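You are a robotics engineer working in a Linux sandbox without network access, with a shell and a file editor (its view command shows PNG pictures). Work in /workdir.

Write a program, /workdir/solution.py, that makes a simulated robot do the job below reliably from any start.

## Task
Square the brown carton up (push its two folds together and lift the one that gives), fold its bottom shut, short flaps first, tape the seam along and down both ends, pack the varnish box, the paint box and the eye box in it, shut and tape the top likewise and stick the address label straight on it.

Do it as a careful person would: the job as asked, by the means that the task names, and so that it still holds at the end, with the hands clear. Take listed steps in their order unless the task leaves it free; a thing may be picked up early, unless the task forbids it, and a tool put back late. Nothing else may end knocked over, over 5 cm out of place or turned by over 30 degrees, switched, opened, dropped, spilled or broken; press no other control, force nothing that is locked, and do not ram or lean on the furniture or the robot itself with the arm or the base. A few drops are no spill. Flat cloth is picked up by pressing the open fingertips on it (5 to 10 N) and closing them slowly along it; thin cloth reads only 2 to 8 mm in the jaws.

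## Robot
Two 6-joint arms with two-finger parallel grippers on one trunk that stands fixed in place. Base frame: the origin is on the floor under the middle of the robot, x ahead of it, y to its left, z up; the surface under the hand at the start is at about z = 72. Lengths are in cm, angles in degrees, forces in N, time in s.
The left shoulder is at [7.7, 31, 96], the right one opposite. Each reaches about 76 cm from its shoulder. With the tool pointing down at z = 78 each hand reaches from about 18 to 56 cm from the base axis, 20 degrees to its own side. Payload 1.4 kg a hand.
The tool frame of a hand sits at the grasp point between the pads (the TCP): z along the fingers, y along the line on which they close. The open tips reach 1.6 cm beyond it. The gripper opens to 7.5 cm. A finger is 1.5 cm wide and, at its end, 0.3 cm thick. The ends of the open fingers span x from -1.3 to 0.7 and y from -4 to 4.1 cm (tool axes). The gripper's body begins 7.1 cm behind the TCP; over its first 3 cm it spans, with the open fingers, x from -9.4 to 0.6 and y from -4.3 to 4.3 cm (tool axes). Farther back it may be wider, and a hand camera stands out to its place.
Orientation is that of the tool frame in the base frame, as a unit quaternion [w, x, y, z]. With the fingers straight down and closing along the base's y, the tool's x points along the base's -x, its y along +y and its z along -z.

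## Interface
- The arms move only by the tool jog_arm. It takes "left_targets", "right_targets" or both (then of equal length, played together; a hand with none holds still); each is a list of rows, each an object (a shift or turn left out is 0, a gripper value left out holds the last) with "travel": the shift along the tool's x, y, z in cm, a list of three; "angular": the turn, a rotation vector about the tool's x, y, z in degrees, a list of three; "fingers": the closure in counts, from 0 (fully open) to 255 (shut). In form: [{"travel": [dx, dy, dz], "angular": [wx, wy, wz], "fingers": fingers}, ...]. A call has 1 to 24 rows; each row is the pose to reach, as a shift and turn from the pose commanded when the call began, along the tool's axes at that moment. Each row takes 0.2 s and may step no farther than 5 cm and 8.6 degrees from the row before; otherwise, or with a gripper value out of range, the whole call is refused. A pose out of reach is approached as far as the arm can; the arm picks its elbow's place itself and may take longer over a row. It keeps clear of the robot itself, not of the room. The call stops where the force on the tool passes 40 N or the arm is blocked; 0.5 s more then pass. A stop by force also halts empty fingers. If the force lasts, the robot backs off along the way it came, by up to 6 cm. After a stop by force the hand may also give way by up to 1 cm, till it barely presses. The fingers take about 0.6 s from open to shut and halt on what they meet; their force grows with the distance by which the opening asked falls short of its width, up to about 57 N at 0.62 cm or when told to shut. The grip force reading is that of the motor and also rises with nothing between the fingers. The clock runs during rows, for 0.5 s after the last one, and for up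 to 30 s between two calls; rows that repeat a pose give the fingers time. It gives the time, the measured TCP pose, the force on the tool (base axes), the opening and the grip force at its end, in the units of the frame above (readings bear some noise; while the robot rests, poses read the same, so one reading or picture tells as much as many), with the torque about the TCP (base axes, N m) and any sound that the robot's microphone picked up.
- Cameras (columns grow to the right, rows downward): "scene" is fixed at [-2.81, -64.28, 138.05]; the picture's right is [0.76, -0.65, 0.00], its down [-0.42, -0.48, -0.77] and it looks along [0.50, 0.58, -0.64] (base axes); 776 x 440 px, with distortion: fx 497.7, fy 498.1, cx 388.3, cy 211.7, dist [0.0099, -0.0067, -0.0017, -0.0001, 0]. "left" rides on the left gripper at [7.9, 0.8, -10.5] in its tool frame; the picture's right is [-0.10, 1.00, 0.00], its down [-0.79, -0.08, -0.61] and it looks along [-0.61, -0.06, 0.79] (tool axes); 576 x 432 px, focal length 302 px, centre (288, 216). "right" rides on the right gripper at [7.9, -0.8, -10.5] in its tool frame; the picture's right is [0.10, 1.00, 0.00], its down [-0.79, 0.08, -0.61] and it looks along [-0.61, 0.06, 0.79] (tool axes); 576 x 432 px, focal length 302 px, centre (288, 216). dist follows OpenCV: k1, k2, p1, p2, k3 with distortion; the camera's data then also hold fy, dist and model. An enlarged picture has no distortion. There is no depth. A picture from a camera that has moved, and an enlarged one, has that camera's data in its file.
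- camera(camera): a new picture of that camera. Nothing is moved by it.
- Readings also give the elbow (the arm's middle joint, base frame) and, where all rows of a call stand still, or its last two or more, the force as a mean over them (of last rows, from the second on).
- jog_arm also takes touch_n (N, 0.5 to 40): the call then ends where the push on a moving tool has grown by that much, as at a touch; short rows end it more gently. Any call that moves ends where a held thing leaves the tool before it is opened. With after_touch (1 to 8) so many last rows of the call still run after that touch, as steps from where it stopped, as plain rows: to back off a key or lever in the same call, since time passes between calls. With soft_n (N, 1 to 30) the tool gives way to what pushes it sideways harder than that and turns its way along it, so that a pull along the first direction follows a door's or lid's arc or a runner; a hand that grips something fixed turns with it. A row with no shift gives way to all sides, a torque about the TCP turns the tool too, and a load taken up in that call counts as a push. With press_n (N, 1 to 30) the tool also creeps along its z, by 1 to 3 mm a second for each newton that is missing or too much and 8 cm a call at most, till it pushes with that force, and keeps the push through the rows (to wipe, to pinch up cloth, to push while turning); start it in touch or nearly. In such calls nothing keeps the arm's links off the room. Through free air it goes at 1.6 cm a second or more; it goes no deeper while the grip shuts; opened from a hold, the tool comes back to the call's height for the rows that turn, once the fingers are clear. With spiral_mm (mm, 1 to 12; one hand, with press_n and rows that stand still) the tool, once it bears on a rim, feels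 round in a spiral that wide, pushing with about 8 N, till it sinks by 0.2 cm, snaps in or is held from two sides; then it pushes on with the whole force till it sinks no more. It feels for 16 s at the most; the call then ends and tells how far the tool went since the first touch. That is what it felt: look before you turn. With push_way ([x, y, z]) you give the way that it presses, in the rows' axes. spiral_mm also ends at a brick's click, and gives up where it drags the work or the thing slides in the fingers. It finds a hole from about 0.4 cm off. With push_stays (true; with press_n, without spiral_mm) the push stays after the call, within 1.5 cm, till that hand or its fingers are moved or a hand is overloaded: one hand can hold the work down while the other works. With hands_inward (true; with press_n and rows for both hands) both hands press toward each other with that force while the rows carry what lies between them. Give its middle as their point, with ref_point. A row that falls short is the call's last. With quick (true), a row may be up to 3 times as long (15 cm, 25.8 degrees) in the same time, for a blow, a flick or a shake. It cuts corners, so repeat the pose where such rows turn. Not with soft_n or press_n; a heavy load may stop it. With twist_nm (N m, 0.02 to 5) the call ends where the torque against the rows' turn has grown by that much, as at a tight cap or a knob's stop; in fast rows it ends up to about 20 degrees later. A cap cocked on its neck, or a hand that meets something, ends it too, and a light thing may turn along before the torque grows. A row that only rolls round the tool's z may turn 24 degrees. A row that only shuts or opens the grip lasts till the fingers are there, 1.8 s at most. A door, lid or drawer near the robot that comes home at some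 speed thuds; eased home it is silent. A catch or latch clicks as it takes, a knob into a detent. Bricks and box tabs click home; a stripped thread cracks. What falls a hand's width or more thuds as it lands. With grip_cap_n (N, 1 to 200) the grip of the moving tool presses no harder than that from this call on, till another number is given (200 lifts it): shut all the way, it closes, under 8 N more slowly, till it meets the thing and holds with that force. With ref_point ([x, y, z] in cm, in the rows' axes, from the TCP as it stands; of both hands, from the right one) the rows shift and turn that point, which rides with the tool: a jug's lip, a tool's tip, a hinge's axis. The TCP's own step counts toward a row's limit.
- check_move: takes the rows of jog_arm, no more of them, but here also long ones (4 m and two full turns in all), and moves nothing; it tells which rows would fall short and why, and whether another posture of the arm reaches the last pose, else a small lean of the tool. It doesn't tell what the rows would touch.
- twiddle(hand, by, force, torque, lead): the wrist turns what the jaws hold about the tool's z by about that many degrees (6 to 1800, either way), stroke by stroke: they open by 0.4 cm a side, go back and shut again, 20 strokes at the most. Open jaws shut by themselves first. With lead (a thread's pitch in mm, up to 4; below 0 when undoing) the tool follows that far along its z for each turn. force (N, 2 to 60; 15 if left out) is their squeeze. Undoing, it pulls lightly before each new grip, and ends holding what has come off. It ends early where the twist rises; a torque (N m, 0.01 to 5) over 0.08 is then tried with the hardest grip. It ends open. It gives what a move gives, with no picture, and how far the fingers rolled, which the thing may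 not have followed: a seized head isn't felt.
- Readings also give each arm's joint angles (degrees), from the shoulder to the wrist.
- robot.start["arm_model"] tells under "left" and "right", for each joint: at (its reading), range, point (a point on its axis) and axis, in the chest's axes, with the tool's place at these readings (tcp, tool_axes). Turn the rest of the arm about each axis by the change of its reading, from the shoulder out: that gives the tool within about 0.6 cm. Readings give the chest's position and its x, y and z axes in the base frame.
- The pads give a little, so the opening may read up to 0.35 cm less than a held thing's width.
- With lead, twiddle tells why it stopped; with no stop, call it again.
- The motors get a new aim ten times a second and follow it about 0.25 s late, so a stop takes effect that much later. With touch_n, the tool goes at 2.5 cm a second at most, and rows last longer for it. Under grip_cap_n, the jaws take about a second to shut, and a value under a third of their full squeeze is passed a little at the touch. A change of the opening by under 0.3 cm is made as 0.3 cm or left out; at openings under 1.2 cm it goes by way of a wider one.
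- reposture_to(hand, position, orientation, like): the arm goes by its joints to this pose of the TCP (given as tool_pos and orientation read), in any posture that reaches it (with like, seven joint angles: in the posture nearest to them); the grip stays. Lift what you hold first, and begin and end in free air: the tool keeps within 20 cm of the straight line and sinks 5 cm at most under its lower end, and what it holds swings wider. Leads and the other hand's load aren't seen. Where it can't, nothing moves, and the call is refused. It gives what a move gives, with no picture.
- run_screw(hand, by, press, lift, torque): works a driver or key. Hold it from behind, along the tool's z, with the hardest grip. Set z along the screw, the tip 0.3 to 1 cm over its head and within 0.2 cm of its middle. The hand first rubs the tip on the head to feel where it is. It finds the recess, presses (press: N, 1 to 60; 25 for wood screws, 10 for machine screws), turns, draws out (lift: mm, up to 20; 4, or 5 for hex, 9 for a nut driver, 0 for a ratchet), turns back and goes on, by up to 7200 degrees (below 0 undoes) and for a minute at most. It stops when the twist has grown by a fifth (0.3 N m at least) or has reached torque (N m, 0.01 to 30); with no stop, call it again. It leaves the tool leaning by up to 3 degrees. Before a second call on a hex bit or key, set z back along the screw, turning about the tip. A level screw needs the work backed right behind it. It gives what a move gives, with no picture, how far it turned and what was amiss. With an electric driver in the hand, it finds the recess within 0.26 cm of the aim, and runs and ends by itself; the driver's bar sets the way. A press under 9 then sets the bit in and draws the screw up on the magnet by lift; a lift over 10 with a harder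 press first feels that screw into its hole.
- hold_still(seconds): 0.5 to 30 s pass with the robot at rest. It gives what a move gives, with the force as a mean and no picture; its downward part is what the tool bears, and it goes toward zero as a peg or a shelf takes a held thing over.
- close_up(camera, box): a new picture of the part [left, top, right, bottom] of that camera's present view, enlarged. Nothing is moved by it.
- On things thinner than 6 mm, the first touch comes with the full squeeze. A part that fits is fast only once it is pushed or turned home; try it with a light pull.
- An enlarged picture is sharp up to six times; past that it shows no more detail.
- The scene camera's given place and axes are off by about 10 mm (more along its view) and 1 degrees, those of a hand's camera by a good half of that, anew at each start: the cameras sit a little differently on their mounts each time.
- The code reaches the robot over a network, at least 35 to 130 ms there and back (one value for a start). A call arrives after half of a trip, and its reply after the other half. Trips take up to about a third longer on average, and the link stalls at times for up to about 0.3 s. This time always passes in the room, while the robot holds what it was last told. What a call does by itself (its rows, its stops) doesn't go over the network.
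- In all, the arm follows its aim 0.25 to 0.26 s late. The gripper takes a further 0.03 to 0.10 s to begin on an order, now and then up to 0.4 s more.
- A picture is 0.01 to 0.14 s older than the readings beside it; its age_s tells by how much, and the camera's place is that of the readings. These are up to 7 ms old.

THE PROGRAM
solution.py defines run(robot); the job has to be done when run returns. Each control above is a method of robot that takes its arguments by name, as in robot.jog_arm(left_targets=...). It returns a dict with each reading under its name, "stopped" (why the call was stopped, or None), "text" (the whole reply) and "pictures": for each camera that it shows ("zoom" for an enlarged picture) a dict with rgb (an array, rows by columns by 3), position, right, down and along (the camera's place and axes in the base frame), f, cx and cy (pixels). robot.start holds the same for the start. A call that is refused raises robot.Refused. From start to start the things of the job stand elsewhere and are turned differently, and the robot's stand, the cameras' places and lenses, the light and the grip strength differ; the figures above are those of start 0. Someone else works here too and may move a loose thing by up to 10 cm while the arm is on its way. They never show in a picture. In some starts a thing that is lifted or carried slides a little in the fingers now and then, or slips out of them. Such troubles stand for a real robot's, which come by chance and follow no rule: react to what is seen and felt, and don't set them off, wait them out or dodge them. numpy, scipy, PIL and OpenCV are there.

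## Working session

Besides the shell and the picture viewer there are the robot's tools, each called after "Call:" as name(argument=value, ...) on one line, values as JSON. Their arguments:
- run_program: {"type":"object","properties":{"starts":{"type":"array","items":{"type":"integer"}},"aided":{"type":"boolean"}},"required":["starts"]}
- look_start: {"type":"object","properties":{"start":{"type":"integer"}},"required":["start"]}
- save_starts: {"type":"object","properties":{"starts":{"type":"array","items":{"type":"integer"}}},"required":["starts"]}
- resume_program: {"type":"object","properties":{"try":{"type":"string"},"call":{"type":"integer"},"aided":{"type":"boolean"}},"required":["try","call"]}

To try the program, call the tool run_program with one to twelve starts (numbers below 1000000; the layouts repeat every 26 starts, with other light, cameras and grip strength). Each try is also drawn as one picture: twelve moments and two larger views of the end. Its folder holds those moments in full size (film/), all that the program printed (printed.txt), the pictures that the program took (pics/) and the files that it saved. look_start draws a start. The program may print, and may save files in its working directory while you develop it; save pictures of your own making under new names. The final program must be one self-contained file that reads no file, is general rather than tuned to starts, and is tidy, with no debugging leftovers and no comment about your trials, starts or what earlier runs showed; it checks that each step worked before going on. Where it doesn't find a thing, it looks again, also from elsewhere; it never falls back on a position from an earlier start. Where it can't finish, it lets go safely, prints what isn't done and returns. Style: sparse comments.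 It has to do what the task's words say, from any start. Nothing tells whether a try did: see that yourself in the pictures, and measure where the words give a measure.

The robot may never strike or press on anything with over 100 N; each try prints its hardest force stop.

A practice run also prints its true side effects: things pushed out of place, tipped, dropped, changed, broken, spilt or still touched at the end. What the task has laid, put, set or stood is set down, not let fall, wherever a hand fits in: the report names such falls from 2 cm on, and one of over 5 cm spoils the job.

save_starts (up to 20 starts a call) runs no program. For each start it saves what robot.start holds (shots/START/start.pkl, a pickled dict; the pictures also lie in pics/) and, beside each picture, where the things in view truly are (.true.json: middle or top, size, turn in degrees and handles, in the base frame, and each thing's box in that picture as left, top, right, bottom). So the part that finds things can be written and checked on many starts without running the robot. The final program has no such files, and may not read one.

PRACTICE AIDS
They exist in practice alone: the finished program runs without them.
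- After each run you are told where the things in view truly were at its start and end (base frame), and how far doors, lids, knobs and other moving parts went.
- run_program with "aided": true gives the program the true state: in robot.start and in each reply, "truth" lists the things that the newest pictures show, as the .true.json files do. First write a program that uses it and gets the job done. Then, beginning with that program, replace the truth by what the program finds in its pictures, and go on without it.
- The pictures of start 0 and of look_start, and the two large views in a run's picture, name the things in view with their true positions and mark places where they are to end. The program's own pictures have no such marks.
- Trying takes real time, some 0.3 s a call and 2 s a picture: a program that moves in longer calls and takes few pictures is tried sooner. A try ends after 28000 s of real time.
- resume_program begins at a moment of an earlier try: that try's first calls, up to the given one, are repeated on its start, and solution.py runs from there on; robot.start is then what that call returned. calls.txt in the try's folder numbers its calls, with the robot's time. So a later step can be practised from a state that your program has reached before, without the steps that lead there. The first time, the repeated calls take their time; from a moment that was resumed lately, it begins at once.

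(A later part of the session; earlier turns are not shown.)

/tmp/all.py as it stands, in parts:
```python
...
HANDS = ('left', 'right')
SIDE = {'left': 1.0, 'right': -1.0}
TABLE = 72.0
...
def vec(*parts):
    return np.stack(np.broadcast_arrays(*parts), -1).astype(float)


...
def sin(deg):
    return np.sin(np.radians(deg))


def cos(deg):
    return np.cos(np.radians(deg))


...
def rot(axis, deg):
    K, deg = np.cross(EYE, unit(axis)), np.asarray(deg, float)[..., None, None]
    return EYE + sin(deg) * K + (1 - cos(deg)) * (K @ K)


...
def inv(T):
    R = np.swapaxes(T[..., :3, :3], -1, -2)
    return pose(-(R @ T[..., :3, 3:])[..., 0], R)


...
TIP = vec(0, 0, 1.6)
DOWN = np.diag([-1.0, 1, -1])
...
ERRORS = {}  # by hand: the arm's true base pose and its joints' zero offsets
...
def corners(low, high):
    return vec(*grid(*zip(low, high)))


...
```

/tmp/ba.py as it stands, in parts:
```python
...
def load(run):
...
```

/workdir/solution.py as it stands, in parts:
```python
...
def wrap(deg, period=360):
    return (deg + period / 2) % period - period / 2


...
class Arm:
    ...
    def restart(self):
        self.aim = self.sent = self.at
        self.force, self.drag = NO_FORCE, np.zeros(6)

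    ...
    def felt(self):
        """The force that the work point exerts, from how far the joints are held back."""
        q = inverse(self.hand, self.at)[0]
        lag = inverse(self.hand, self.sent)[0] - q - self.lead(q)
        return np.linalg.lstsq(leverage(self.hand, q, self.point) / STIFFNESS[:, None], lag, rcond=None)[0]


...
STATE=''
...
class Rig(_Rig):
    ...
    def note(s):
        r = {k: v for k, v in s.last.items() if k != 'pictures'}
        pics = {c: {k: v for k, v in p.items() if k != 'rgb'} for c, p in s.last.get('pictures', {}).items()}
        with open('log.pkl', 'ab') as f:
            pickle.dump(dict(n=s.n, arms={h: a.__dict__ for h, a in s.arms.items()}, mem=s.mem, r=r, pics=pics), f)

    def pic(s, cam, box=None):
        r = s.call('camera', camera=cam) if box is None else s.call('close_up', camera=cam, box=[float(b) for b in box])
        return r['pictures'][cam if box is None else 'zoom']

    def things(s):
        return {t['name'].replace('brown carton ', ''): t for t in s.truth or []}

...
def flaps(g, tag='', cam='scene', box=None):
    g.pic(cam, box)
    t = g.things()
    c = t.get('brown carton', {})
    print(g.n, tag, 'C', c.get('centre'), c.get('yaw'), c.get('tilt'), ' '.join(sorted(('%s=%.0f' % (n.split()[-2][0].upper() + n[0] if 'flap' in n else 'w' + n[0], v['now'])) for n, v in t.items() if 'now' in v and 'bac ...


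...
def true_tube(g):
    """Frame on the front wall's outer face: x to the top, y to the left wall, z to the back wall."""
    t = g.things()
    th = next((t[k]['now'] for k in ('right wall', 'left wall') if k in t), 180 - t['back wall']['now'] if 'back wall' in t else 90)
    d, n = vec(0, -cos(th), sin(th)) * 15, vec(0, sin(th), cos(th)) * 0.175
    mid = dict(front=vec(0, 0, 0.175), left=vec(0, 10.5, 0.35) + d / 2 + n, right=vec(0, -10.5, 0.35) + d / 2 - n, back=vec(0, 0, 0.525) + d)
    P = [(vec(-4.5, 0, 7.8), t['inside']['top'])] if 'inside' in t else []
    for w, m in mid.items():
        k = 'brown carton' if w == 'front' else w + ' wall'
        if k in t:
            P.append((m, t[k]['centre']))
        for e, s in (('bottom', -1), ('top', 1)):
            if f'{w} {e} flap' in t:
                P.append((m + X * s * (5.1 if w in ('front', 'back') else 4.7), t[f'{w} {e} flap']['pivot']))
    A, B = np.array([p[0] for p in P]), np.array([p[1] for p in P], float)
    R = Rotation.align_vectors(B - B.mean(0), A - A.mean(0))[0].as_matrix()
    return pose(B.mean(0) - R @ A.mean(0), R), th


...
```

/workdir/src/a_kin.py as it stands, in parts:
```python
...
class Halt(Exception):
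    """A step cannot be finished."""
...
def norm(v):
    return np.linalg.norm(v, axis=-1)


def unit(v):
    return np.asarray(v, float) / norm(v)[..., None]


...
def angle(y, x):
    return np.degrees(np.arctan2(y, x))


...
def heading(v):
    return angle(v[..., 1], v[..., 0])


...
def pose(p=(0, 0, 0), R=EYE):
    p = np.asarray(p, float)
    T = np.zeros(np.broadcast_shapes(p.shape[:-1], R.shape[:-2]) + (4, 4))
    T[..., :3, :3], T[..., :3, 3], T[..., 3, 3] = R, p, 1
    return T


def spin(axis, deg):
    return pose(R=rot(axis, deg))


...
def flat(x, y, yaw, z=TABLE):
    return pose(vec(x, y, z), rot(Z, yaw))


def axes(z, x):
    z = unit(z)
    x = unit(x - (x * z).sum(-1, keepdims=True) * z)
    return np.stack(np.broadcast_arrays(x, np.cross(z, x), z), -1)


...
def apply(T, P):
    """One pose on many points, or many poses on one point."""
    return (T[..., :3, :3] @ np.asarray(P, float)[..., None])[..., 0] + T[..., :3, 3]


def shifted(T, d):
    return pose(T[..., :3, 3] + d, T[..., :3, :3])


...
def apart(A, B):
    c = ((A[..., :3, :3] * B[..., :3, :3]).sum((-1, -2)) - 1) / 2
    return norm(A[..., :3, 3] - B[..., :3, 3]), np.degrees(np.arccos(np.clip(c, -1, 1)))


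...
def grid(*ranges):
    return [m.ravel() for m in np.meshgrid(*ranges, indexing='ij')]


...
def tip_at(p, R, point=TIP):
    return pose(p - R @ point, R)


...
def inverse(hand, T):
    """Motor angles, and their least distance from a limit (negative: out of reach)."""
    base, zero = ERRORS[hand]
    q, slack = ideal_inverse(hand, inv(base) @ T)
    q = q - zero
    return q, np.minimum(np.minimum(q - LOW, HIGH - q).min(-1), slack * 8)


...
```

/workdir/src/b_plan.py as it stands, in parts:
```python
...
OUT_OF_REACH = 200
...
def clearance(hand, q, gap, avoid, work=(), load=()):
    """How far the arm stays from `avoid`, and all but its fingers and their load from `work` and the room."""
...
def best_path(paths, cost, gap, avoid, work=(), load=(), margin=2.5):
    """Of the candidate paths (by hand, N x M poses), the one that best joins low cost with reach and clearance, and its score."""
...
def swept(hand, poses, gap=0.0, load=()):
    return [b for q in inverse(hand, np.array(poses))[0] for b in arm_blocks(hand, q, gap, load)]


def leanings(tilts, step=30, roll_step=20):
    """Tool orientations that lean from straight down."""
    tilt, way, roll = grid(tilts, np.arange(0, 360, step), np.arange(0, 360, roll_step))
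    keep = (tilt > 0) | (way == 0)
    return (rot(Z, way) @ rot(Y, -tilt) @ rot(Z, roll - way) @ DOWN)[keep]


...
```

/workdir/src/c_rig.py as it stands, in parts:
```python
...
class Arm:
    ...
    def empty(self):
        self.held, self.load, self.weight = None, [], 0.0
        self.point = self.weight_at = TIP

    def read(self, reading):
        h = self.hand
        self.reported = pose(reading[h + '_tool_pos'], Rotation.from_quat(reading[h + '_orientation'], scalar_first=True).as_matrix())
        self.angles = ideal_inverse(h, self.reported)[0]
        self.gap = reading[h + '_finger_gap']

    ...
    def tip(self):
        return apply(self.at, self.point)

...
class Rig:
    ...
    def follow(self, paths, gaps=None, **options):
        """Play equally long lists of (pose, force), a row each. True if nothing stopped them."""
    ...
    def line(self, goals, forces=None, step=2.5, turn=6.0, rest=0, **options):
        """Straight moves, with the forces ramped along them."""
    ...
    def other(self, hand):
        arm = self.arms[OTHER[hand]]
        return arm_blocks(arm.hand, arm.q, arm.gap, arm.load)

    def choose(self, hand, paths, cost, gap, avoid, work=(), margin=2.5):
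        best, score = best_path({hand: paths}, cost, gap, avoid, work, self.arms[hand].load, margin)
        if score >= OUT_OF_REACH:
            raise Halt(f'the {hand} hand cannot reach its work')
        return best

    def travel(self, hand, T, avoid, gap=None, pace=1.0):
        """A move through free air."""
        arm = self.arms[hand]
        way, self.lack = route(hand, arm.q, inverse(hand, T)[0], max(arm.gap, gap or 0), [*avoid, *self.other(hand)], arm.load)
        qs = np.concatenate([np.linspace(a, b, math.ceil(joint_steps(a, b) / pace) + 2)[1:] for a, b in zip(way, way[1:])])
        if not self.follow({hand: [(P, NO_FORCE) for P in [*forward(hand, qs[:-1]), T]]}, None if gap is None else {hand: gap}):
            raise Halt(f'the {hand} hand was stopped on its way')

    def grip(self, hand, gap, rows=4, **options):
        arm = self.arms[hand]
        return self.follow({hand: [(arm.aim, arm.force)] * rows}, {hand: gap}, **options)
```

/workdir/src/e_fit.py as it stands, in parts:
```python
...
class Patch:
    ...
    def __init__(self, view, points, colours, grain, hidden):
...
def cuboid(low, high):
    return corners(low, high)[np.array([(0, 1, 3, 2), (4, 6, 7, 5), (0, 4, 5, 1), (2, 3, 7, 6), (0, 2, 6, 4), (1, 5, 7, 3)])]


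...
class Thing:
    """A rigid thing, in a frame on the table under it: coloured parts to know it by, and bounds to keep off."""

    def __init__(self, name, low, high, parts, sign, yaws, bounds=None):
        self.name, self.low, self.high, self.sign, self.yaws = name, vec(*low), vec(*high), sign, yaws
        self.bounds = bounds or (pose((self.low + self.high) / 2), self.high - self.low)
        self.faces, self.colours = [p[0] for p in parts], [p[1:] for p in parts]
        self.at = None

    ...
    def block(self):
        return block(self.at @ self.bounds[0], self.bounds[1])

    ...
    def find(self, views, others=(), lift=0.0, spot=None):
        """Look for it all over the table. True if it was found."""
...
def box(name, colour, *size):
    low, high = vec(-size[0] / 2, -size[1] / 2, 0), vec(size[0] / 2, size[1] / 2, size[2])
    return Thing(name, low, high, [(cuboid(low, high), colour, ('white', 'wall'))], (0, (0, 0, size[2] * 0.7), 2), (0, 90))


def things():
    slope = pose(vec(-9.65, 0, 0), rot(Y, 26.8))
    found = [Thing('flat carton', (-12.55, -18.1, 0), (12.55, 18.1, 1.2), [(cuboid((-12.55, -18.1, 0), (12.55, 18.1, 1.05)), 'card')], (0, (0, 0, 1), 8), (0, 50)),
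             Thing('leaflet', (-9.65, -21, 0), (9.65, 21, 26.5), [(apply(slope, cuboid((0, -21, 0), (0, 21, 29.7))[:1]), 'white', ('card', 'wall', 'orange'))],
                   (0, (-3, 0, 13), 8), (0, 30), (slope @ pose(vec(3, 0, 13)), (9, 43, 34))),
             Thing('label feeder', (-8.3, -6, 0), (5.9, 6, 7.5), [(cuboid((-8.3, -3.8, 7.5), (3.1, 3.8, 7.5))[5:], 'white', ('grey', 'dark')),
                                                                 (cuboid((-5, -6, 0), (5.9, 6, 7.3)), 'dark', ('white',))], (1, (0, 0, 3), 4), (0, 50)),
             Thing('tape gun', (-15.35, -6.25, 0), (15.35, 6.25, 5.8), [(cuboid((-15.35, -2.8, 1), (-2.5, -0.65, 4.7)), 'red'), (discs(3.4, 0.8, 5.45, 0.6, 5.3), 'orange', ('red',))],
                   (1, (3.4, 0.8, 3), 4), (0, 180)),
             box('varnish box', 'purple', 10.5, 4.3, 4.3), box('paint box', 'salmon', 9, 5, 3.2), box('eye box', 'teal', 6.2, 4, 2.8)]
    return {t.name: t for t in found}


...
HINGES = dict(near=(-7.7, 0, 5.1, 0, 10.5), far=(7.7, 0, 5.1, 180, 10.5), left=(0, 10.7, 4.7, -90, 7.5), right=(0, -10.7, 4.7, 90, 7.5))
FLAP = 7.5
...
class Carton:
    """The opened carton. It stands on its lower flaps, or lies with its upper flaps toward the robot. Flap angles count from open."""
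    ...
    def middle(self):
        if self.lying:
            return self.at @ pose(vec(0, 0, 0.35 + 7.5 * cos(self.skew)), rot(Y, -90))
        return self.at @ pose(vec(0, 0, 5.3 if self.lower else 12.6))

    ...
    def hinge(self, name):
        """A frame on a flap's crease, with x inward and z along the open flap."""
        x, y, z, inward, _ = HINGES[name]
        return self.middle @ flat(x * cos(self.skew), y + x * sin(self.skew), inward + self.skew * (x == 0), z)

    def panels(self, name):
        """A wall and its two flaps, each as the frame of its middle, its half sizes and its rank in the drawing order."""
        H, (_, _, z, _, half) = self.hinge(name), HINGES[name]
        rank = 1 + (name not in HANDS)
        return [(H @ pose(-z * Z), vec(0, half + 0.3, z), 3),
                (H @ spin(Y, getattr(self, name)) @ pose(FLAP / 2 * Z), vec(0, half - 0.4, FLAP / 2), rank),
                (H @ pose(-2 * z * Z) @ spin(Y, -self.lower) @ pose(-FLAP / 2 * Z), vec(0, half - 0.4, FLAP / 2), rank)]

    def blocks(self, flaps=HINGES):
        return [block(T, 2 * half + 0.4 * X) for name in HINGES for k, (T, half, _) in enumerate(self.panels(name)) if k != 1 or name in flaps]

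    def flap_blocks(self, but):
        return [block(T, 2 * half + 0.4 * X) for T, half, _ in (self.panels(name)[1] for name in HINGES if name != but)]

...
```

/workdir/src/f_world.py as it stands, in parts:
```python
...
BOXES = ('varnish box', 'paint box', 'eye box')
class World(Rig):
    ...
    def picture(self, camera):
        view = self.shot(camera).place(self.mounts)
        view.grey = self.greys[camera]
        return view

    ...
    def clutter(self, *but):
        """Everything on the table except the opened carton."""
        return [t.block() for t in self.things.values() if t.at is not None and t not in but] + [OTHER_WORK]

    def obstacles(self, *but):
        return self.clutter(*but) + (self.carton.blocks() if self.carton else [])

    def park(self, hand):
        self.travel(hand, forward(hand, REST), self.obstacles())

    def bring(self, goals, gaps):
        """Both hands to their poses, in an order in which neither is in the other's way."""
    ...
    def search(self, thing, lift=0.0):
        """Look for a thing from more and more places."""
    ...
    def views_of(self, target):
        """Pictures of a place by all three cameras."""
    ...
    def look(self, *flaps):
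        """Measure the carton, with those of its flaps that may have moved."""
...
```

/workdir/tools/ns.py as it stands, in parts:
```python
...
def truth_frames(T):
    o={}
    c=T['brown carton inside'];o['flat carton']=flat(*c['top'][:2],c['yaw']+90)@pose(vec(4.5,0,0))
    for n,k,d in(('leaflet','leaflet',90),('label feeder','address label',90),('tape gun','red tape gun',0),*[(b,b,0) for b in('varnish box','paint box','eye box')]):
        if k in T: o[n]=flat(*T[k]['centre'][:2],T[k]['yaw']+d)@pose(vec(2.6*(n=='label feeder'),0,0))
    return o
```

```bash
cd /workdir; cat > src/g_move.py <<'E'


# ----------------------------------------------------------- moving things

END = vec(-0.3, 0, 1.6)


def side_grips(tilt, way, place):
    """Grips across a thing's y, the camera toward its +x or -x and raised by the tilt."""
    return pose(place, axes(vec(way * sin(tilt), 0, -cos(tilt)), vec(way, 0, 0)))


def tip_grips(hand, pitch, lean, roll):
    """Orientations in which the edge of the closed fingertips lies flat on an end wall."""
    return rot(Y, pitch - 90) @ rot(X, -SIDE[hand] * lean) @ DOWN @ rot(Z, roll)


class Mover(World):
    def go(self, hand, T, gap=None, pace=1.0):
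        """Travel, while the other hand is idle."""
        if clearance(hand, inverse(hand, T)[0], 7.5, self.other(hand), load=self.arms[hand].load) < 5:
            self.park(OTHER[hand])
        self.travel(hand, T, self.obstacles(), gap, pace)

    def still_there(self, hand, thing):
        """Check a thing's place from where the hand is. True if it lies about as expected."""
        expected, views = thing.at, [self.picture(hand), self.picture('scene')]
        if not thing.track(views) and not thing.find(views, self.obstacles(thing)):
            self.search(thing)
            return False
        d, a = apart(expected, thing.at)
        return d < 2 and a < 12

    def pick(self, hand, thing, grips, cost, onward):
        """Lift a thing by the best of the grips, each of which has poses to reach later on. Gives its number."""
        arm, opening = self.arms[hand], min(thing.width + 3, 7.5)
        for _ in range(6):
            poses = (thing.at @ grips)[:, None]
            paths = np.concatenate([shifted(poses, 7 * Z), poses, onward], 1)
            i = self.choose(hand, paths, cost, opening, self.clutter(thing), self.carton.blocks() if self.carton else ())
            arm.empty()
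            self.go(hand, paths[i, 0], opening)
            if not self.still_there(hand, thing):
                continue
            T = thing.at @ grips[i]
            self.line({hand: shifted(T, 4 * Z)})
            self.line({hand: T}, step=1.3, rest=1)
            if arm.tip[2] < apply(T, TIP)[2] + 1:
                self.grip(hand, 0, 6, grip_cap_n=thing.squeeze)
                if abs(arm.gap - thing.width) < 0.7:
                    arm.take(thing, grips[i])
                    thing.at = None
                    self.line({hand: shifted(T, 6 * Z)}, step=1.2)
                    return i
                self.grip(hand, opening)
            self.line({hand: shifted(T, 7 * Z)})
        raise Halt(f'the {thing.name} cannot be picked up')

    def release(self, hand, goal):
        """Lower the held thing the last bit, let go and rise."""
        arm = self.arms[hand]
        thing, T = arm.held, goal @ arm.grip
        self.line({hand: T}, step=1.2)
        self.line({hand: T}, {hand: -(arm.weight + 2) * Z}, rest=2)
        thing.at = flat(*goal[:2, 3], heading(goal[:3, 0]), goal[2, 3])
        arm.empty()
        self.line({hand: T}, gaps={hand: thing.width + 1.4}, rest=2)
        self.line({hand: shifted(T, 6 * Z)}, step=1.5)

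    def put(self, hand, goal):
        self.go(hand, shifted(goal @ self.arms[hand].grip, 5 * Z), pace=0.7)
        self.release(hand, goal)

    def shift(self, hand, thing, grips, cost, goals, goal_cost):
        """Move a thing to the best of the goals."""
        gaps = thing.gaps(goals, self.obstacles(thing))
        goal_cost = goal_cost + np.maximum(4.5 - gaps, 0) ** 2 + OUT_OF_REACH * (gaps < 1)
        i, j = grid(np.arange(len(grips)), np.argsort(goal_cost)[:500])
        onward = (goals[j] @ grips[i])[:, None]
        k = self.pick(hand, thing, grips[i], cost[i] + goal_cost[j], np.concatenate([shifted(onward, 5 * Z), onward], 1))
        self.put(hand, goals[j[k]])

    def shift_box(self, box, goals, goal_cost):
        tilt, way, along = grid(np.arange(-30, 31, 10), (-1, 1), np.linspace(-1, 1, 3) * (box.high[0] - 2.2))
        grips = side_grips(tilt, way, vec(along, 0, box.grip_height))
        self.shift('left', box, grips, (tilt / 25) ** 2 + (along / 1.5) ** 2, goals, goal_cost)

    def clear(self, zone):
        """Set the boxes that lie in the zone aside."""
        for _ in range(5):
            blocking = [b for b in self.boxes if b.gaps(b.at[None], zone)[0] < 0]
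            if not blocking:
                return
            box = max(blocking, key=lambda b: b.gaps(b.at[None], self.obstacles(b))[0])
            goals = flat(*grid(np.arange(self.edge + 5, 60, 2), np.arange(0, 43, 2), np.arange(0, 360, 30)))
            d, a = apart(goals, box.at)
            self.shift_box(box, goals, (d / 15) ** 2 + (a / 120) ** 2 + OUT_OF_REACH * (box.gaps(goals, zone) < 1.5))
        raise Halt('the boxes stay in the way')

    def station(self, x, y, yaw, size):
        """The place nearest to this one where the carton has that much room."""
        dx, dy, turn = grid(np.arange(0, 8), np.arange(-10, 11), np.arange(-15, 16, 5))
        space = Thing('space', (-size[0], -size[1], 0), (*size, 8))
        gaps = space.gaps(flat(x + dx, y + dy, yaw + turn), self.clutter(self.flat, *self.boxes))
        i = np.argmin((dx / 2) ** 2 + (dy / 4) ** 2 + (turn / 8) ** 2 + 2 * np.maximum(2 - gaps, 0) ** 2)
        return dict(x=x + dx[i], y=y + dy[i], yaw=yaw + turn[i])

    def carry(self, goal, bias=0.0):
        """Move the carton between two fingertips. Between lying and standing, its near side is turned up. A bias skews it to the left."""
        start = self.carton
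        turn = 90 * (start.lying != goal.lying)
        t = np.linspace(0, 1, 2 + int(max(turn / 2.5, abs(goal.yaw - start.yaw) / 3, norm(vec(goal.x - start.x, goal.y - start.y)) / 1.5)))
        outline = np.concatenate([apply(inv(start.middle) @ T, corners(-half, half)) for name in HINGES for T, half, _ in start.panels(name)])
        tilts = spin(Y, turn * t - 90 * start.lying)
        heights = 0.15 - apply(tilts[:, None], outline)[..., 2].min(1)
        frames = flat(*np.linspace((start.x, start.y, start.yaw), (goal.x, goal.y, goal.yaw), len(t)).T, TABLE + heights) @ tilts
        frames = np.concatenate([[start.middle], shifted(frames, (1 + turn / 60) * Z), shifted(frames[-1:], -0.2 * Z)])
        balance = (start.lower - start.near) / 90 if turn else 1.8
        points = {h: apply(inv(start.middle) @ start.hinge(h), vec(-0.4, -bias, balance - 4.7)) for h in HANDS}
        grips = {}
        for h in HANDS:
            pitch, lean, roll = grid(np.arange(0, 120, 4), np.arange(28, 59, 6), (0, 180))
            local = tip_at(points[h], start.middle[:3, :3].T @ start.at[:3, :3] @ tip_grips(h, pitch, lean, roll), END)[:, None]
            keys = frames[np.linspace(0, len(frames) - 1, 6).astype(int)]
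            paths = np.concatenate([keys @ local, keys[[0, -1]] @ shifted(local, 3.5 * SIDE[h] * Y)], 1)
            self.arms[h].point = END
            grips[h] = local[self.choose(h, paths, ((lean - 41) / 6) ** 2, 0, self.clutter(), margin=1.5), 0]
        at = lambda M, out=0.0: {h: M @ shifted(grips[h], out * SIDE[h] * Y) for h in HANDS}
        squeeze = lambda M, lift: {h: 7 * M[:3, :3] @ unit(points[OTHER[h]] - points[h]) + lift * Z for h in HANDS}
        self.bring(at(frames[0], 3.5), dict(left=0, right=0))
        self.line(at(frames[0]), step=1)
        self.line(at(frames[0]), squeeze(frames[0], 0), rest=1)
        if self.follow({h: [(at(M)[h], squeeze(M, 0.6)[h]) for M in frames[1:-1]] for h in HANDS}):
            self.line(at(frames[-1]), squeeze(frames[-1], -0.5), step=0.8, rest=2)
        self.line(at(frames[-1]), rest=1)
        self.line(at(frames[-1], 3.5), step=1.2)
        self.carton = goal
E
cat > src/h_fold.py <<'E'


# ---------------------------------------------------- squaring and folding

# Each hand meets its fold with the corner of one fingertip, at the height that makes the right fold give.
FOLD_GAPS = dict(left=0.2, right=1.25)
FOLD_POINTS = {h: vec(0, -SIDE[h] * (FOLD_GAPS[h] / 2 + 0.3), 1.6) for h in HANDS}
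FOLD_LEANS = {h: rot(X, lean) @ rot(Y, -3) @ DOWN for h, lean in dict(left=-26, right=29).items()}
FLANK = np.array([(0.6, 0.7, -3.4), (0.6, -0.7, -3.4), (-4.6, 0.7, -3.4), (-4.6, -0.7, -3.4)]) - END
HEEL, POINT = vec(-9.4, 0, -6.9), vec(-1.25, 0, 1.6)
PALM = (HEEL + POINT) / 2


def at_fold(hand, y, z):
    return tip_at(vec(-1, y, z), FOLD_LEANS[hand], FOLD_POINTS[hand])


def flanks(H, Rs):
    """The most and the least that the closed fingers' sides lean inward from a hinge frame's z."""
    local = FLANK @ np.swapaxes(H[:3, :3].T @ Rs, 1, 2)
    slopes = angle(local[..., 0], local[..., 2])
    return slopes.max(1), slopes.min(1)


def on_flap(H, R, flank, a, lift=0.0):
    """The pose in which the fingers bear on a flap that is folded by a."""
    f = np.maximum(flank, a)
    back = np.interp(a, (0, 90, 110), (2.0, 2.3, 2.7))
    return tip_at(apply(H, FLAP * vec(sin(a), 0, cos(a)) - back * vec(sin(f), 0, cos(f)) + (0.4 + lift) * vec(-cos(f), 0, sin(f))), R, END)


class Folder(Mover):
    def opening_place(self):
        """Where the flat carton, as it is turned now, can be opened by both hands."""
        dx, dy = grid(np.arange(-10, 7), np.arange(-14, 21))
        frames = shifted(self.flat.at, vec(dx, dy, 0))
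        keys = dict(left=[at_fold('left', 20, 0.4), at_fold('left', 17, 0.4)], right=[at_fold('right', *p) for p in ((-20.5, 1), (-3, 15.5), (8, 11))])
        for h in HANDS:
            keys[h].append(tip_at(vec(0, 7 + 11 * SIDE[h], 7.85), tip_grips(h, 26, 42, 0), END))
        cost = np.hypot(dx, dy) / 4 + 4 * (np.hypot(dx, dy) > 0) + np.maximum(1.5 - self.flat.gaps(frames, self.clutter(self.flat, *self.boxes)), 0) ** 2 * 4
        cost += np.maximum(self.edge + 8 - frames[:, 0, 3], 0) ** 2
        return frames[best_path({h: frames[:, None] @ np.array(keys[h]) for h in HANDS}, cost, 1, self.clutter(self.flat, *self.boxes), margin=1.5)[0]]

    def look_at_flat(self):
        views = self.views_of(self.flat.at[:3, 3])
        if not self.flat.track(views) and not self.flat.find(views, self.clutter(self.flat)):
            self.search(self.flat)

    def drag_flat(self, goal):
        Rs = leanings(np.arange(0, 41, 10))
        spots = apply(np.array([self.flat.at, goal]), vec(0, 6, 1.0))
        paths = np.stack([tip_at(p, Rs, END) for p in (spots[0] + 5 * Z, *spots, spots[1] + 5 * Z)], 1)
        path = paths[self.choose('right', paths, 5 * (1 + Rs[:, 2, 2]), 0, self.clutter(self.flat))]
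        self.right.point = END
        self.go('right', path[0], 0)
        self.line({'right': path[1]}, {'right': -5 * Z}, step=1.5, rest=1)
        self.line({'right': path[2]}, {'right': -5 * Z + 2 * unit(spots[1] - spots[0])}, step=1, rest=1)
        self.line({'right': path[3]})
        self.flat.at = goal

    def open_flat(self, force):
        """Push the two folds together, lift the right one and take it over until the creases have yielded. True if it gave."""
        K, arms = self.flat.at, self.arms
        across = K[:3, 1]
        at = lambda left, right: dict(left=K @ at_fold('left', *left), right=K @ at_fold('right', *right))
        here = lambda: [apply(inv(K), arms[h].tip)[1:] for h in HANDS]
        squeeze = lambda f, down: dict(left=-f * across - (3 + f / 4) * Z, right=f * across - down * Z)
        for h in HANDS:
            arms[h].point = FOLD_POINTS[h]
        self.bring(at((20, 7), (-20.5, 7)), FOLD_GAPS)
        self.line(at((20, 2), (-20.5, 3)))
        self.line(at((20, -0.5), (-20.5, 0.1)), step=1, rest=1)
        left, right = here()
        self.line(at((16.5, left[1] - 0.6), (-16.5, right[1] - 0.5)), step=1, rest=1)
        left, right = here()
        self.line(at(left, right), squeeze(12, 2), rest=1)
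        self.line(at(left, right + (0, 3)), squeeze(14, 0), step=0.7, rest=1)
        for f in range(16, force + 1, 2):
            self.line(at(left, right + (0, 3)), squeeze(f, 0), rest=1)
        left, crease = here()[0], vec(here()[1][0] + 15 * cos(17), right[1] - 0.5)
        radius = lambda a: 15 * vec(-cos(a), sin(a))
        for a, f in ((24, 14), (35, 10), (50, 8), (65, 6), (80, 5)):
            self.line(at(left, crease + radius(a)), squeeze(f, f * a / 70), step=1.5)
            if norm(here()[1] - crease - radius(a)) > 2.2:
                self.line({h: arm.at for h, arm in arms.items()})
                self.line({h: shifted(arm.aim, 4 * SIDE[h] * across + 3 * Z) for h, arm in arms.items()})
                return False
        crease = here()[1] - radius(87)
        push = lambda a: dict(right=K[:3, 1:3] @ (0.2 * radius(a + 90) - 0.7 * radius(a)) if a < 115 else -9 * Z)
        self.line({'right': at(left, crease + radius(87))['right']}, push(87))
        for away in ((1.5, 7), (12, 20)):
            self.line({'left': at(left + away, crease)['left']})
        for a in (100, 112, 124, 137):
            self.line({'right': at(left, crease + radius(a))['right']}, push(a), step=1.2)
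        for a, out in ((115, 1.02), (98, 1.3)):
            self.line({'right': at(left, crease + out * radius(a))['right']}, step=1.5)
        x, y, _ = apply(K, vec(0, left[0] - 12.3, 0))
        self.carton, self.flat.at = Carton(x, y, heading(K[:3, 0]), skew=-9, lying=True), None
        return True

    def square_up(self):
        place = self.station(max(37, self.edge + 8.5), -14, 5, (15, 16))
        for force in (20, 24, 28):
            for _ in range(3):
                goal = self.opening_place()
                self.clear([block(goal @ pose(vec(-4, 5, 0)), (40, 58, 20)), block(flat(**place) @ pose(vec(-4, 0, 0)), (40, 54, 20))])
                if apart(goal, self.flat.at)[0] > 0.5:
                    self.drag_flat(goal)
                self.look_at_flat()
                if apart(goal, self.flat.at)[0] < 2.5:
                    break
            if self.open_flat(force):
                self.look()
                return place
            self.look_at_flat()
        raise Halt('the folds do not give')

    def stand_square(self, place):
        """Turn the carton bottom up, and leave it square enough for its flaps to fold."""
        self.carry(Carton(**place), 0.7)
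        for _ in range(4):
            carton = self.look()
            if abs(carton.skew) < 3.5 and apart(carton.at, flat(**place))[0] < 4:
                return
            self.carry(Carton(**place), 1.5 if carton.skew < 3 else 0)

    def plan_fold(self, hand, name, end, avoid):
        """The hand's orientation for folding a flap, and the lean of its flank."""
        H, Rs = self.carton.hinge(name), leanings(np.arange(0, 65, 8))
        flank, back = flanks(H, Rs)
        paths = np.stack([on_flap(H, Rs, flank, a, lift) for a, lift in ((0, 3), (0, 0), (30, 0), (60, 0), (end, 0), (45, 3.5))], 1)
        cost = ((flank - 52) / 10) ** 2 + (np.maximum(-55 - back, 0) / 5) ** 2
        i = self.choose(hand, paths, cost, 0, self.clutter() + avoid + self.carton.flap_blocks(name), self.carton.blocks(()), 1.5)
        return lambda a, lift=0.0, H=H: on_flap(H, Rs[i], flank[i], a, lift), flank[i]

    def plan_backing(self, hand, name, avoid):
        """Poses before and at the top of a wall, where a fingertip keeps the carton from sliding."""
        H, Rs = self.carton.hinge(name), leanings(np.arange(0, 73, 8))
        paths = np.stack([tip_at(apply(H, vec(-d, 0, -1.0 if getattr(self.carton, name) < 20 else -1.8)), Rs, END) for d in (3.5, 0.4)], 1)
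        cost = (np.maximum(flanks(H, Rs)[0] + 12, 0) / 5) ** 2
        return paths[self.choose(hand, paths, cost, 0, self.clutter() + avoid, self.carton.blocks(), 1.5)]

    def push_flap(self, hand, name, track, flank, end, backed=True):
        """Take a flap round with as much force as it needs. Gives the angle reached."""
        arm, holder, Q = self.arms[hand], self.arms[OTHER[hand]], self.carton.hinge(name)[:3, :3]
        angles = np.arange(0, 125)
        tips = apply(np.array([track(a) for a in angles]), END)
        now, force = norm(tips - arm.tip).argmin(), 4.5
        for _ in range(20):
            goal = min(now + 15, end)
            lean = np.clip(goal - 5, flank, 92)
            push = force * Q @ vec(cos(lean), 0, -sin(lean))
            back = -Q[:, 0] * max(push @ Q[:, 0] - 1, 0) if backed else holder.force
            self.line({hand: track(goal), holder.hand: holder.aim}, {hand: push, holder.hand: back}, step=1, rest=1)
            now = norm(tips - arm.tip).argmin()
            if now > end - 6 or (force >= 9 and goal - now > 10):
                break
            force = np.clip(force + 0.12 * (goal - now - 3), 3.5, 9)
        return now

    def fold(self, hand, name, end):
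        """Fold a flap while the other hand backs the opposite wall."""
        holder = OTHER[hand]
        track, flank = self.plan_fold(hand, name, end, [])
        backing = self.plan_backing(holder, OTHER[name], swept(hand, [track(a) for a in (0, 45, end)]))
        start = max(getattr(self.carton, name) - 10, 0)
        self.left.point = self.right.point = END
        self.bring({hand: track(start, 3), holder: backing[0]}, dict(left=0, right=0))
        self.line({hand: track(start), holder: backing[1]}, step=1)
        reached = self.push_flap(hand, name, track, flank, end)
        for a, lift in ((0.9, 0.5), (0.7, 1), (0.45, 3.5)):
            self.line({hand: track(a * reached, lift), holder: backing[1]}, step=1.2)
        self.line({holder: backing[0]})
        self.carton = replace(self.carton, **{name: 0.53 * reached})

    def palm(self):
        """The right hand's poses above and on both short flaps, which its fingertip and its heel hold down."""
        x, lean = grid(np.arange(1.5, 3.1, 0.5), np.arange(-10, 21, 5))
        along = unit(POINT - HEEL)
        Rs = rot(Y, lean) @ rot(Z, 180) @ np.stack([-Y, -along, np.cross(Y, along)])
        paths = np.stack([self.carton.rim @ tip_at(vec(x, 0, z), Rs, PALM) for z in (9, 4, 0)], 1)
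        long_flaps = replace(self.carton, left=90, right=90).flap_blocks(None)[:2]
        return paths[self.choose('right', paths, (lean / 8) ** 2 + (x - 2.2) ** 2, 0, self.clutter(), long_flaps, 0.8)]

    def trap_short_flaps(self):
        """Hold the short flaps down and bring the near flap over their edges."""
        above, touching, down = self.palm()
        self.carton = replace(start := self.carton, left=95, right=95)
        track, flank = self.plan_fold('left', 'near', 45, swept('right', [down])[6:])
        self.carton, self.left.point, self.right.point = start, END, PALM
        self.bring(dict(left=track(0, 3), right=above), dict(left=0, right=0))
        self.line({'right': touching}, {'right': -1 * Z}, step=1.2)
        self.line({'right': down}, {'right': -10 * Z}, step=0.7, rest=2)
        self.line({'left': track(0)}, step=1)
        for a in (12, 24, 36):
            self.line({'left': track(a)}, {'left': 3.5 * start.hinge('near')[:3, :3] @ vec(cos(flank), 0, -sin(flank))}, step=1, rest=1)
        self.line({'left': self.left.at})
        self.line({'right': above}, step=1.2)
        self.line({'left': track(15, 3.5)}, step=1.2)
        self.carton = replace(start, left=82, right=82, near=15)

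    def shut(self):
        """Fold the short flaps, then the long ones over them, so far that they stay."""
        for _ in range(12):
            c = self.look(*HINGES)
            if min(c.left, c.right) < 48:
                name = 'right' if c.right < 48 else 'left'
                self.fold(name, name, 110)
            elif min(c.left, c.right) < 76:
                self.trap_short_flaps()
            elif c.near < 32:
                self.fold('left', 'near', 90)
            elif c.far < 32:
                self.fold('right', 'far', 90)
            else:
                return
        raise Halt('the flaps do not stay folded')
E
python3 - <<'E'
p='/workdir/src/e_fit.py';s=open(p).read()
s=s.replace("""    def __init__(self, name, low, high, parts, sign, yaws, bounds=None):
        self.name, self.low, self.high, self.sign, self.yaws = name, vec(*low), vec(*high), sign, yaws
""","""    def __init__(self, name, low, high, parts=(), sign=None, yaws=None, bounds=None, **handling):
        self.name, self.low, self.high, self.sign, self.yaws = name, vec(*low), vec(*high), sign, yaws
        vars(self).update(handling)
""")
s=s.replace("""    return Thing(name, low, high, [(cuboid(low, high), colour, ('white', 'wall'))], (0, (0, 0, size[2] * 0.7), 2), (0, 90))""",
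"""    rods = [(vec(1.5 - size[0] / 2, 0, size[2] / 2), vec(size[0] / 2 - 1.5, 0, size[2] / 2), size[1] / 2 + 0.3)]
    return Thing(name, low, high, [(cuboid(low, high), colour, ('white', 'wall'))], (0, (0, 0, size[2] * 0.7), 2), (0, 90),
                 width=size[1], grip_height=max(2.6, size[2] - 1.1), squeeze=10, weight=0.5, rods=rods)""")
s=s.replace("""                   (1, (3.4, 0.8, 3), 4), (0, 180)),""","""                   (1, (3.4, 0.8, 3), 4), (0, 180), width=2.16, squeeze=200, weight=5.4, rods=GUN_RODS),""")
s=s.replace("""def things():""","""GUN_RODS = [(vec(3.4, 0.8, 2.9), vec(1.6, 0.4, 2.9), 2.9), (vec(-14.5, -1.7, 2.9), vec(-2.5, -1.7, 2.9), 1.9), (vec(8, -2.5, 2.9), vec(13, -4.5, 2.9), 2.6),
            *((vec(3.4 + 3 * cos(a), 0.8 + 3 * sin(a), 2.9), vec(3.4 + 3 * cos(a + 120), 0.8 + 3 * sin(a + 120), 2.9), 2.9) for a in (0, 120, 240))]


def things():""")
open(p,'w').write(s)
p='/workdir/src/c_rig.py';s=open(p).read()
s=s.replace('''    def read(self, reading):''','''    def take(self, thing, grip):
        """Note that the hand holds a thing, with this pose in the thing's frame."""
        self.held, self.grip, self.weight = thing, grip, thing.weight
        self.load = [(*apply(inv(grip), [a, b]), r) for a, b, r in thing.rods]
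        self.weight_at = (self.load[0][0] + self.load[0][1]) / 2

    def read(self, reading):''')
open(p,'w').write(s)
E
```

```text
(no output)
```

```bash
cd /workdir; python3 - <<'E'
p='src/h_fold.py';s=open(p).read()
s=s.replace("def plan_fold(self, hand, name, end, avoid):","def plan_fold(self, hand, name, end, avoid=(), slope=52):")
s=s.replace("cost = ((flank - 52) / 10) ** 2 +","cost = ((flank - slope) / 10) ** 2 +")
s=s.replace("self.clutter() + avoid + self.carton.flap_blocks(name)","[*self.clutter(), *avoid, *self.carton.flap_blocks(name)]")
s=s.replace("(0, 3), (0, 0), (30, 0), (60, 0), (end, 0), (45, 3.5))","(0, 3), (0, 0), (end / 3, 0), (end / 1.5, 0), (end, 0), (end / 2, 3.5))")
s=s.replace("lambda a, lift=0.0, H=H: on_flap","lambda a, lift=0.0: on_flap")
s=s.replace("self.plan_fold(hand, name, end, [])","self.plan_fold(hand, name, end)")
s=s.replace("""        track, flank = self.plan_fold('left', 'near', 45, swept('right', [down])[6:])""","""        track, flank = self.plan_fold('left', 'near', 50, swept('right', [down])[6:], 25)""")
s=s.replace("""        for a in (12, 24, 36):
            self.line({'left': track(a)}, {'left': 3.5 * start.hinge('near')[:3, :3] @ vec(cos(flank), 0, -sin(flank))}, step=1, rest=1)
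        self.line({'left': self.left.at})
        self.line({'right': above}, step=1.2)
        self.line({'left': track(15, 3.5)}, step=1.2)
        self.carton = replace(start, left=82, right=82, near=15)""","""        reached = self.push_flap('left', 'near', track, flank, 54, False)
        for a, lift in ((0.7, 0.5), (0.4, 3.5)):
            self.line({'left': track(a * reached, lift)}, step=1.2)
        self.line({'right': above}, step=1.2)
        self.carton = replace(start, left=82, right=82, near=0.53 * reached)""")
s=s.replace("if now > end - 6 or (force >= 9 and goal - now > 10):","if now > end - 6 or (force >= most and goal - now > 6):")
s=s.replace("(goal - now - 3), 3.5, 9)","(goal - now - 3), 3.5, most)")
s=s.replace("now, force = norm(tips - arm.tip).argmin(), 4.5","now, force, most = norm(tips - arm.tip).argmin(), 4.5, 9 if backed else 5.5")
open(p,'w').write(s)
E
mkdir -p old; mv dev.py old/dev1.py; mv exp/* old/; cat > dev.py <<'E'


# ---- development only
import pickle, time, traceback, dataclasses
np.set_printoptions(precision=2, suppress=True, linewidth=190)
DRY = globals().get("DRY", False)
G = dict(n=0, truth={}, gauge=pose(), mem={}, clock=0)


def print(*a):
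    with open('out.txt', 'a') as f:
        f.write(' '.join(str(x) for x in a) + '\n')


def patch(cls):
    def deco(f):
        old = getattr(cls, f.__name__)
        setattr(cls, f.__name__, lambda s, *a, **k: f(s, old, *a, **k))
    return deco


def state_of(g):
    arms = {h: {k: (v.name if k == 'held' and v else v) for k, v in vars(a).items()} for h, a in g.arms.items()}
    plain = {k: v for k, v in vars(g).items() if k in ('mounts', 'greys', 'edge', 'home', 'label')}
    return dict(G={k: G[k] for k in ('n', 'gauge', 'mem', 'clock')}, errors=dict(ERRORS), arms=arms, plain=plain, things={n: t.at for n, t in g.things.items()},
                carton=g.carton and dataclasses.asdict(g.carton))


def restore(g, st):
    G.update(st['G']); ERRORS.update(st['errors']); vars(g).update(st['plain'])
    for h, a in st['arms'].items():
        vars(g.arms[h]).update(a, held=g.things.get(a['held']))
    for n, at in st['things'].items():
        g.things[n].at = at
    g.carton = st['carton'] and Carton(**st['carton'])


def note(g, cam=None, stage=None):
    if DRY:
        return
    r = {k: v for k, v in G['last'].items() if k not in ('pictures', 'text')} if cam else {}
    pics = {c: {k: v for k, v in p.items() if k != 'rgb'} for c, p in G['last'].get('pictures', {}).items()} if cam else {}
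    with open('log.pkl', 'ab') as f:
        pickle.dump(dict(state_of(g), n=G['n'], r=r, pics=pics, cam=cam, stage=stage), f)


@patch(Rig)
def call(g, old, name, **k):
    r = G['last'] = old(g, name, **k)
    G['n'] += 1
    G['clock'] = r.get('clock', G['clock'])
    if r.get('truth'):
        G['now'] = {t['name'].replace('brown carton ', ''): t for t in r['truth']}
        G['truth'].update(G['now'])
    if r.get('stopped'):
        print('STOP', G['n'], r['stopped'][:130], [f.name for f in traceback.extract_stack() if f.name not in ('<lambda>', 'call', 'follow')][-4:])
    if name in ('camera', 'close_up'):
        note(g, k['camera'])
    return r


_best = best_path


def best_path(paths, *a, **k):
    i, score = _best(paths, *a, **k)
    if score > (6 if DRY else 12):
        print('  score %.0f' % score, list(paths), [f.name for f in traceback.extract_stack() if f.name not in ('<lambda>', 'choose', 'best_path')][-2:],
              [inverse(h, p[i])[1].min().round() for h, p in paths.items()], [clearance(h, inverse(h, p[i])[0], *a[1:5]).round(1) for h, p in paths.items()])
    return i, score


@patch(Rig)
def travel(g, old, hand, *a, **k):
    try:
        old(g, hand, *a, **k)
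    finally:
        if g.lack > 0.8:
            print('  lack %.1f' % g.lack, hand, [f.name for f in traceback.extract_stack() if f.name not in ('<lambda>', 'travel')][-3:])


def show(g, tag='', hands=HANDS):
    for h in hands:
        a = g.arms[h]
        print('   ', G['n'], tag, h[0], a.tip, 'err', a.tip - apply(a.aim, a.point), 'felt', a.felt().round(1), 'gap', a.gap)


def true_frames():
    T, o = G['truth'], {}
    for n, k, d in (('leaflet', 'leaflet', 90), ('label feeder', 'address label', 90), ('tape gun', 'red tape gun', 0), *[(b, b, 0) for b in BOXES]):
        if k in T:
            o[n] = flat(*T[k]['centre'][:2], T[k]['yaw'] + d) @ pose(vec(2.6 * (n == 'label feeder'), 0, 0))
    if 'inside' in T:
        o['flat carton'] = flat(*T['inside']['top'][:2], T['inside']['yaw'] + 90) @ pose(vec(4.5, -7.5, 0))
    return o


def true_carton():
    """Text on the carton's true state, in the program's frame."""
    t = G.get('now', {})
    th = next((t[k]['now'] for k in ('right wall', 'left wall') if k in t), 180 - t['back wall']['now'] if 'back wall' in t else 90)
    d, n = vec(0, -cos(th), sin(th)) * 15, vec(0, sin(th), cos(th)) * 0.175
    mid = dict(front=vec(0, 0, 0.175), left=vec(0, 10.5, 0.35) + d / 2 + n, right=vec(0, -10.5, 0.35) + d / 2 - n, back=vec(0, 0, 0.525) + d)
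    P = [(vec(-4.5, 0, 7.8), t['inside']['top'])] if 'inside' in t else []
    for w, m in mid.items():
        k = 'brown carton' if w == 'front' else w + ' wall'
        if k in t:
            P.append((m, t[k]['centre']))
        for e, s in (('bottom', -1), ('top', 1)):
            if f'{w} {e} flap' in t:
                P.append((m + X * s * (5.1 if w in ('front', 'back') else 4.7), t[f'{w} {e} flap']['pivot']))
    if len(P) < 3:
        return None, 'unseen'
    A, B = np.array([p[0] for p in P]), np.array([p[1] for p in P], float)
    R = Rotation.align_vectors(B - B.mean(0), A - A.mean(0))[0].as_matrix()
    K = G['gauge'] @ pose(B.mean(0) - R @ A.mean(0), R)
    C = apply(K, d / 2 + 0.35 * Z)
    return pose(C, K[:3, :3]), '(%.1f %.1f z%.1f) yaw %.1f skew %.1f up %.2f ' % (*C, heading(K[:3, 1]) - 90, th - 90, K[2, 0]) + ' '.join(sorted(
        '%s%s=%.0f' % (n.split()[-2][0].upper(), n[0], v['now']) for n, v in t.items() if 'flap' in n and abs(v['now']) > 2.5))


def tell(g, tag, cam='scene'):
    """A picture for the truth's sake."""
    if not DRY and G['truth']:
        g.call('camera', camera=cam)
        print('   ', G['n'], tag, true_carton()[1])


def text(c):
    return '(%.1f %.1f) yaw %.1f skew %.1f n%.0f f%.0f l%.0f r%.0f' % (c.x, c.y, c.yaw, c.skew, c.near, c.far, c.left, c.right)


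@patch(Carton)
def fitted(c, old, *a, **k):
    if DRY:
        return c, 1
    t0 = time.process_time()
    new, like = old(c, *a, **k)
    print(G['n'], 'SEEN', text(new), 'like %.2f %.0fs' % (like, time.process_time() - t0), '| TRUE', true_carton()[1] if G['truth'] else '')
    return new, like


@patch(Thing)
def match(t, old, *a, **k):
    if DRY:
        return True
    ok = old(t, *a, **k)
    true = true_frames().get(t.name)
    if not G['mem'].get('surveyed'):
        return ok
    err = '' if true is None or not ok else inv(G['gauge'] @ true) @ t.at
    print(G['n'], 'seen', t.name, ok, np.round(t.quality, 2), '' if isinstance(err, str) else 'err %.1f %.1f yaw %.1f' % (*err[:2, 3], wrap(heading(err[:3, 0]), 180)))
    return ok


@patch(World)
def survey(g, old):
    old(g)
    G['mem']['surveyed'] = True
    true = true_frames()
    names = [n for n in true if n != 'leaflet']
    if names:
        A, B = np.array([true[n][:3, 3] for n in names]), np.array([g.things[n].at[:3, 3] for n in names])
        a, b = A - A.mean(0), B - B.mean(0)
        R = rot(Z, angle(np.cross(a, b)[:, 2].sum(), (a * b).sum()))
        G['gauge'] = pose(B.mean(0) - R @ A.mean(0), R)
    print('edge', g.edge, *['%s(%.0f,%.0f,%.0f)' % (n[:4], *t.at[:2, 3], heading(t.at[:3, 0])) +
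                            ('e%.1f' % apart(G['gauge'] @ true[n], t.at)[0] if n in true else '') for n, t in g.things.items()])


for _cls, _name in [(Mover, 'carry'), (Mover, 'pick'), (Mover, 'release'), (Folder, 'drag_flat'), (Folder, 'open_flat'), (Folder, 'fold'), (Folder, 'trap_short_flaps'), (World, 'search')]:
    def _wrap(old=getattr(_cls, _name), name=_name):
        def f(g, *a, **k):
            print(G['n'], '>', name, *[text(x) if isinstance(x, Carton) else x.name if isinstance(x, Thing) else x[:2, 3].round(1) if np.shape(x) == (4, 4) else x
                                      for x in a if np.ndim(x) == 0 or np.shape(x) == (4, 4)])
            return old(g, *a, **k)
        return f
    setattr(_cls, _name, _wrap())


def staged(cls, stages):
    def run(robot):
        g = G['g'] = cls(robot)
        G['truth'] = {t['name'].replace('brown carton ', ''): t for t in robot.start.get('truth') or []}
        first = 0
        if STATE:
            st = pickle.loads(bytes.fromhex(STATE))
            restore(g, st)
            first = [n for n, _ in stages].index(st['stage'])
        try:
            for name, step in stages[first:]:
                print('==', name, 'call', G['n'], 't', G['clock'])
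                note(g, stage=name)
                step(g)
            print('== end call', G['n'], 't', G['clock'])
            note(g, stage='end')
        except Exception as e:
            print('HALT' if isinstance(e, Halt) else 'CRASH', repr(e), [(f.name, f.lineno) for f in traceback.extract_tb(e.__traceback__) if f.name not in ('<lambda>', 'f')][1:])
    return run
E
cat > tools/b.py <<'E'
import sys,pickle,glob
# usage: b.py exp.py [try stage [as-stage]]
st=''
if len(sys.argv)>2:
    d=glob.glob(f'/workdir/runs/{sys.argv[2]}*')[0]
    f=open(d+'/log.pkl','rb')
    while True:
        e=pickle.load(f)
        if e['stage']==sys.argv[3]: break
    e['stage']=sys.argv[-1]
    st=pickle.dumps(e).hex();print(d.split('/')[-1],'call',e['n'])
src=''.join(open(f).read() for f in sorted(glob.glob('/workdir/src/*.py')))+f"\nSTATE='{st}'\n"+open('/workdir/dev.py').read()
for p in sys.argv[1].split(','): src+='\n'+open('/workdir/'+p).read()
open('/workdir/solution.py','w').write(src)
compile(src,'s','exec')
E
cat > tools/dry.py <<'E'
"""dry.py layouts [v]: kinematic dry run of solution.py (hands go exactly to their aims) to catch Halts."""
import os;os.environ['OMP_NUM_THREADS']=os.environ['OPENBLAS_NUM_THREADS']='1'
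import sys,pickle,json,glob,traceback,time,types
from multiprocessing import Pool
src=open('/workdir/solution.py').read()
def one(s):
    start=pickle.load(open(f'/workdir/shots/{s}/start.pkl','rb'));start.pop('truth',None)
    os.makedirs(f'/tmp/dry{s}',exist_ok=True);os.chdir(f'/tmp/dry{s}')
    for f in glob.glob('*'): os.remove(f)
    mod=types.ModuleType('sol');sys.modules['sol']=mod;M=vars(mod);M['DRY']=True;exec(compile(src,'/workdir/solution.py','exec'),M)
    n=[0,0,0];np=M['np']
    def call(self,name,**a):
        n[0]+=1;M['G']['n']+=1;n[1]+=len(a.get('left_targets') or a.get('right_targets') or [])
        for h,arm in self.arms.items():
            arm.angles=arm.q
            for r in a.get(h+'_targets',[]):
                if 'fingers' in r: arm.gap=max(7.5*(1-r['fingers']/255),arm.held.width if arm.held else M['G'].get('width',0))
        M['G']['width']=0
        return dict(stopped=None,text='')
    M['Rig'].call=call
    def picture(self,*a,**k): n[2]+=1
    M['World'].picture=picture
    old=M['Mover'].still_there
    og=M['Rig'].grip
    def still(self,hand,thing): M['G']['thing']=thing;n[2]+=2;return True
    def grip(self,hand,gap,*a,**k):
        if gap==0 and 'thing' in M['G']: M['G']['width']=M['G'].pop('thing').width
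        return og(self,hand,gap,*a,**k)
    M['Mover'].still_there=still;M['Rig'].grip=grip
    def survey(g):
        F,g.edge=pickle.load(open('/workdir/cache/layouts.pkl','rb'))[s]
        for k,T in F.items(): g.things[k].at=T@M['pose']((0,-7.5*(k=='flat carton'),0))
        for a in g.arms.values(): a.angles=M['REST'];a.restart()
    M['World'].survey=survey
    for k,f in M.get('DRY_PATCHES',{}).items(): setattr(M['Job'],k,f)
    t=time.time()
    M['run'](types.SimpleNamespace(start=start,Refused=Exception))
    out=open('out.txt').read().splitlines()
    if len(sys.argv)<3: out=[l for l in out if l.startswith(('  score','  lack','HALT','CRASH')) or 'drag' in l]
    return f'--- {s} calls {n[0]} rows {n[1]} pics {n[2]} cpu {time.time()-t:.0f}\n'+'\n'.join(l[:220] for l in out)
L=range(26) if sys.argv[1]=='all' else [int(x)%26 for x in sys.argv[1].split(',')]
with Pool(2,maxtasksperchild=1) as p:
    for r in p.imap(one,L): print(r.strip(),flush=True)
E
cat > exp/j1.py <<'E'
Job = Folder
def s_square(g): G['mem']['place'] = g.square_up()
run = staged(Job, [('survey', lambda g: g.survey()), ('square', s_square), ('stand', lambda g: g.stand_square(G['mem']['place'])), ('shut', lambda g: g.shut())])
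E
python3 tools/b.py exp/j1.py && python3 tools/dry.py 4 v
```

```text
--- 4 calls 145 rows 1046 pics 29 cpu 5
== survey call 0 t 0
== square call 0 t 0
  score 7 ['left', 'right'] ['square_up', 'opening_place'] [np.float64(6.0), np.float64(6.0)] [array([1.5, 1.5, 1.8]), array([0.8, 4.4, 4.4, 1.8])]
0 > pick left paint box
8 > release left [41. 24.]
12 > drag_flat [ 34.8 -19. ]
19 > open_flat 20
== stand call 45 t 0
45 > carry (37.0 -14.0) yaw 5.0 skew 0.0 n0 f0 l0 r0 0.7
  score 10 ['right'] ['f', 'carry'] [np.float64(1.0)] [array([0.1, 4.4, 4.4, 4.4, 4.4, 4.4, 0.1, 4.4])]
  score 7 ['right'] ['views_of', 'gaze'] [np.float64(6.0)] [array([4.4])]
== shut call 58 t 0
60 > fold right right 110
  score 6 ['right'] ['views_of', 'gaze'] [np.float64(6.0)] [array([4.4])]
78 > fold left left 110
  score 7 ['left'] ['fold', 'plan_fold'] [np.float64(15.0)] [array([4.4, 4.4, 4.4, 2.1, 0.5, 4.4])]
  score 7 ['right'] ['views_of', 'gaze'] [np.float64(6.0)] [array([4.4])]
96 > trap_short_flaps
  score 11 ['left'] ['trap_short_flaps', 'plan_fold'] [np.float64(25.0)] [array([ 3.4,  2.2,  0.2, -0.8, -0.6,  2.1])]
  score 7 ['right'] ['views_of', 'gaze'] [np.float64(6.0)] [array([4.4])]
114 > fold left near 90
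  score 44 ['right'] ['fold', 'plan_backing'] [np.float64(19.0)] [array([ 1.4, -1.3])]
  score 7 ['right'] ['views_of', 'gaze'] [np.float64(6.0)] [array([4.4])]
130 > fold right far 90
  score 6 ['right'] ['views_of', 'gaze'] [np.float64(6.0)] [array([4.4])]
== end call 145 t 0
```

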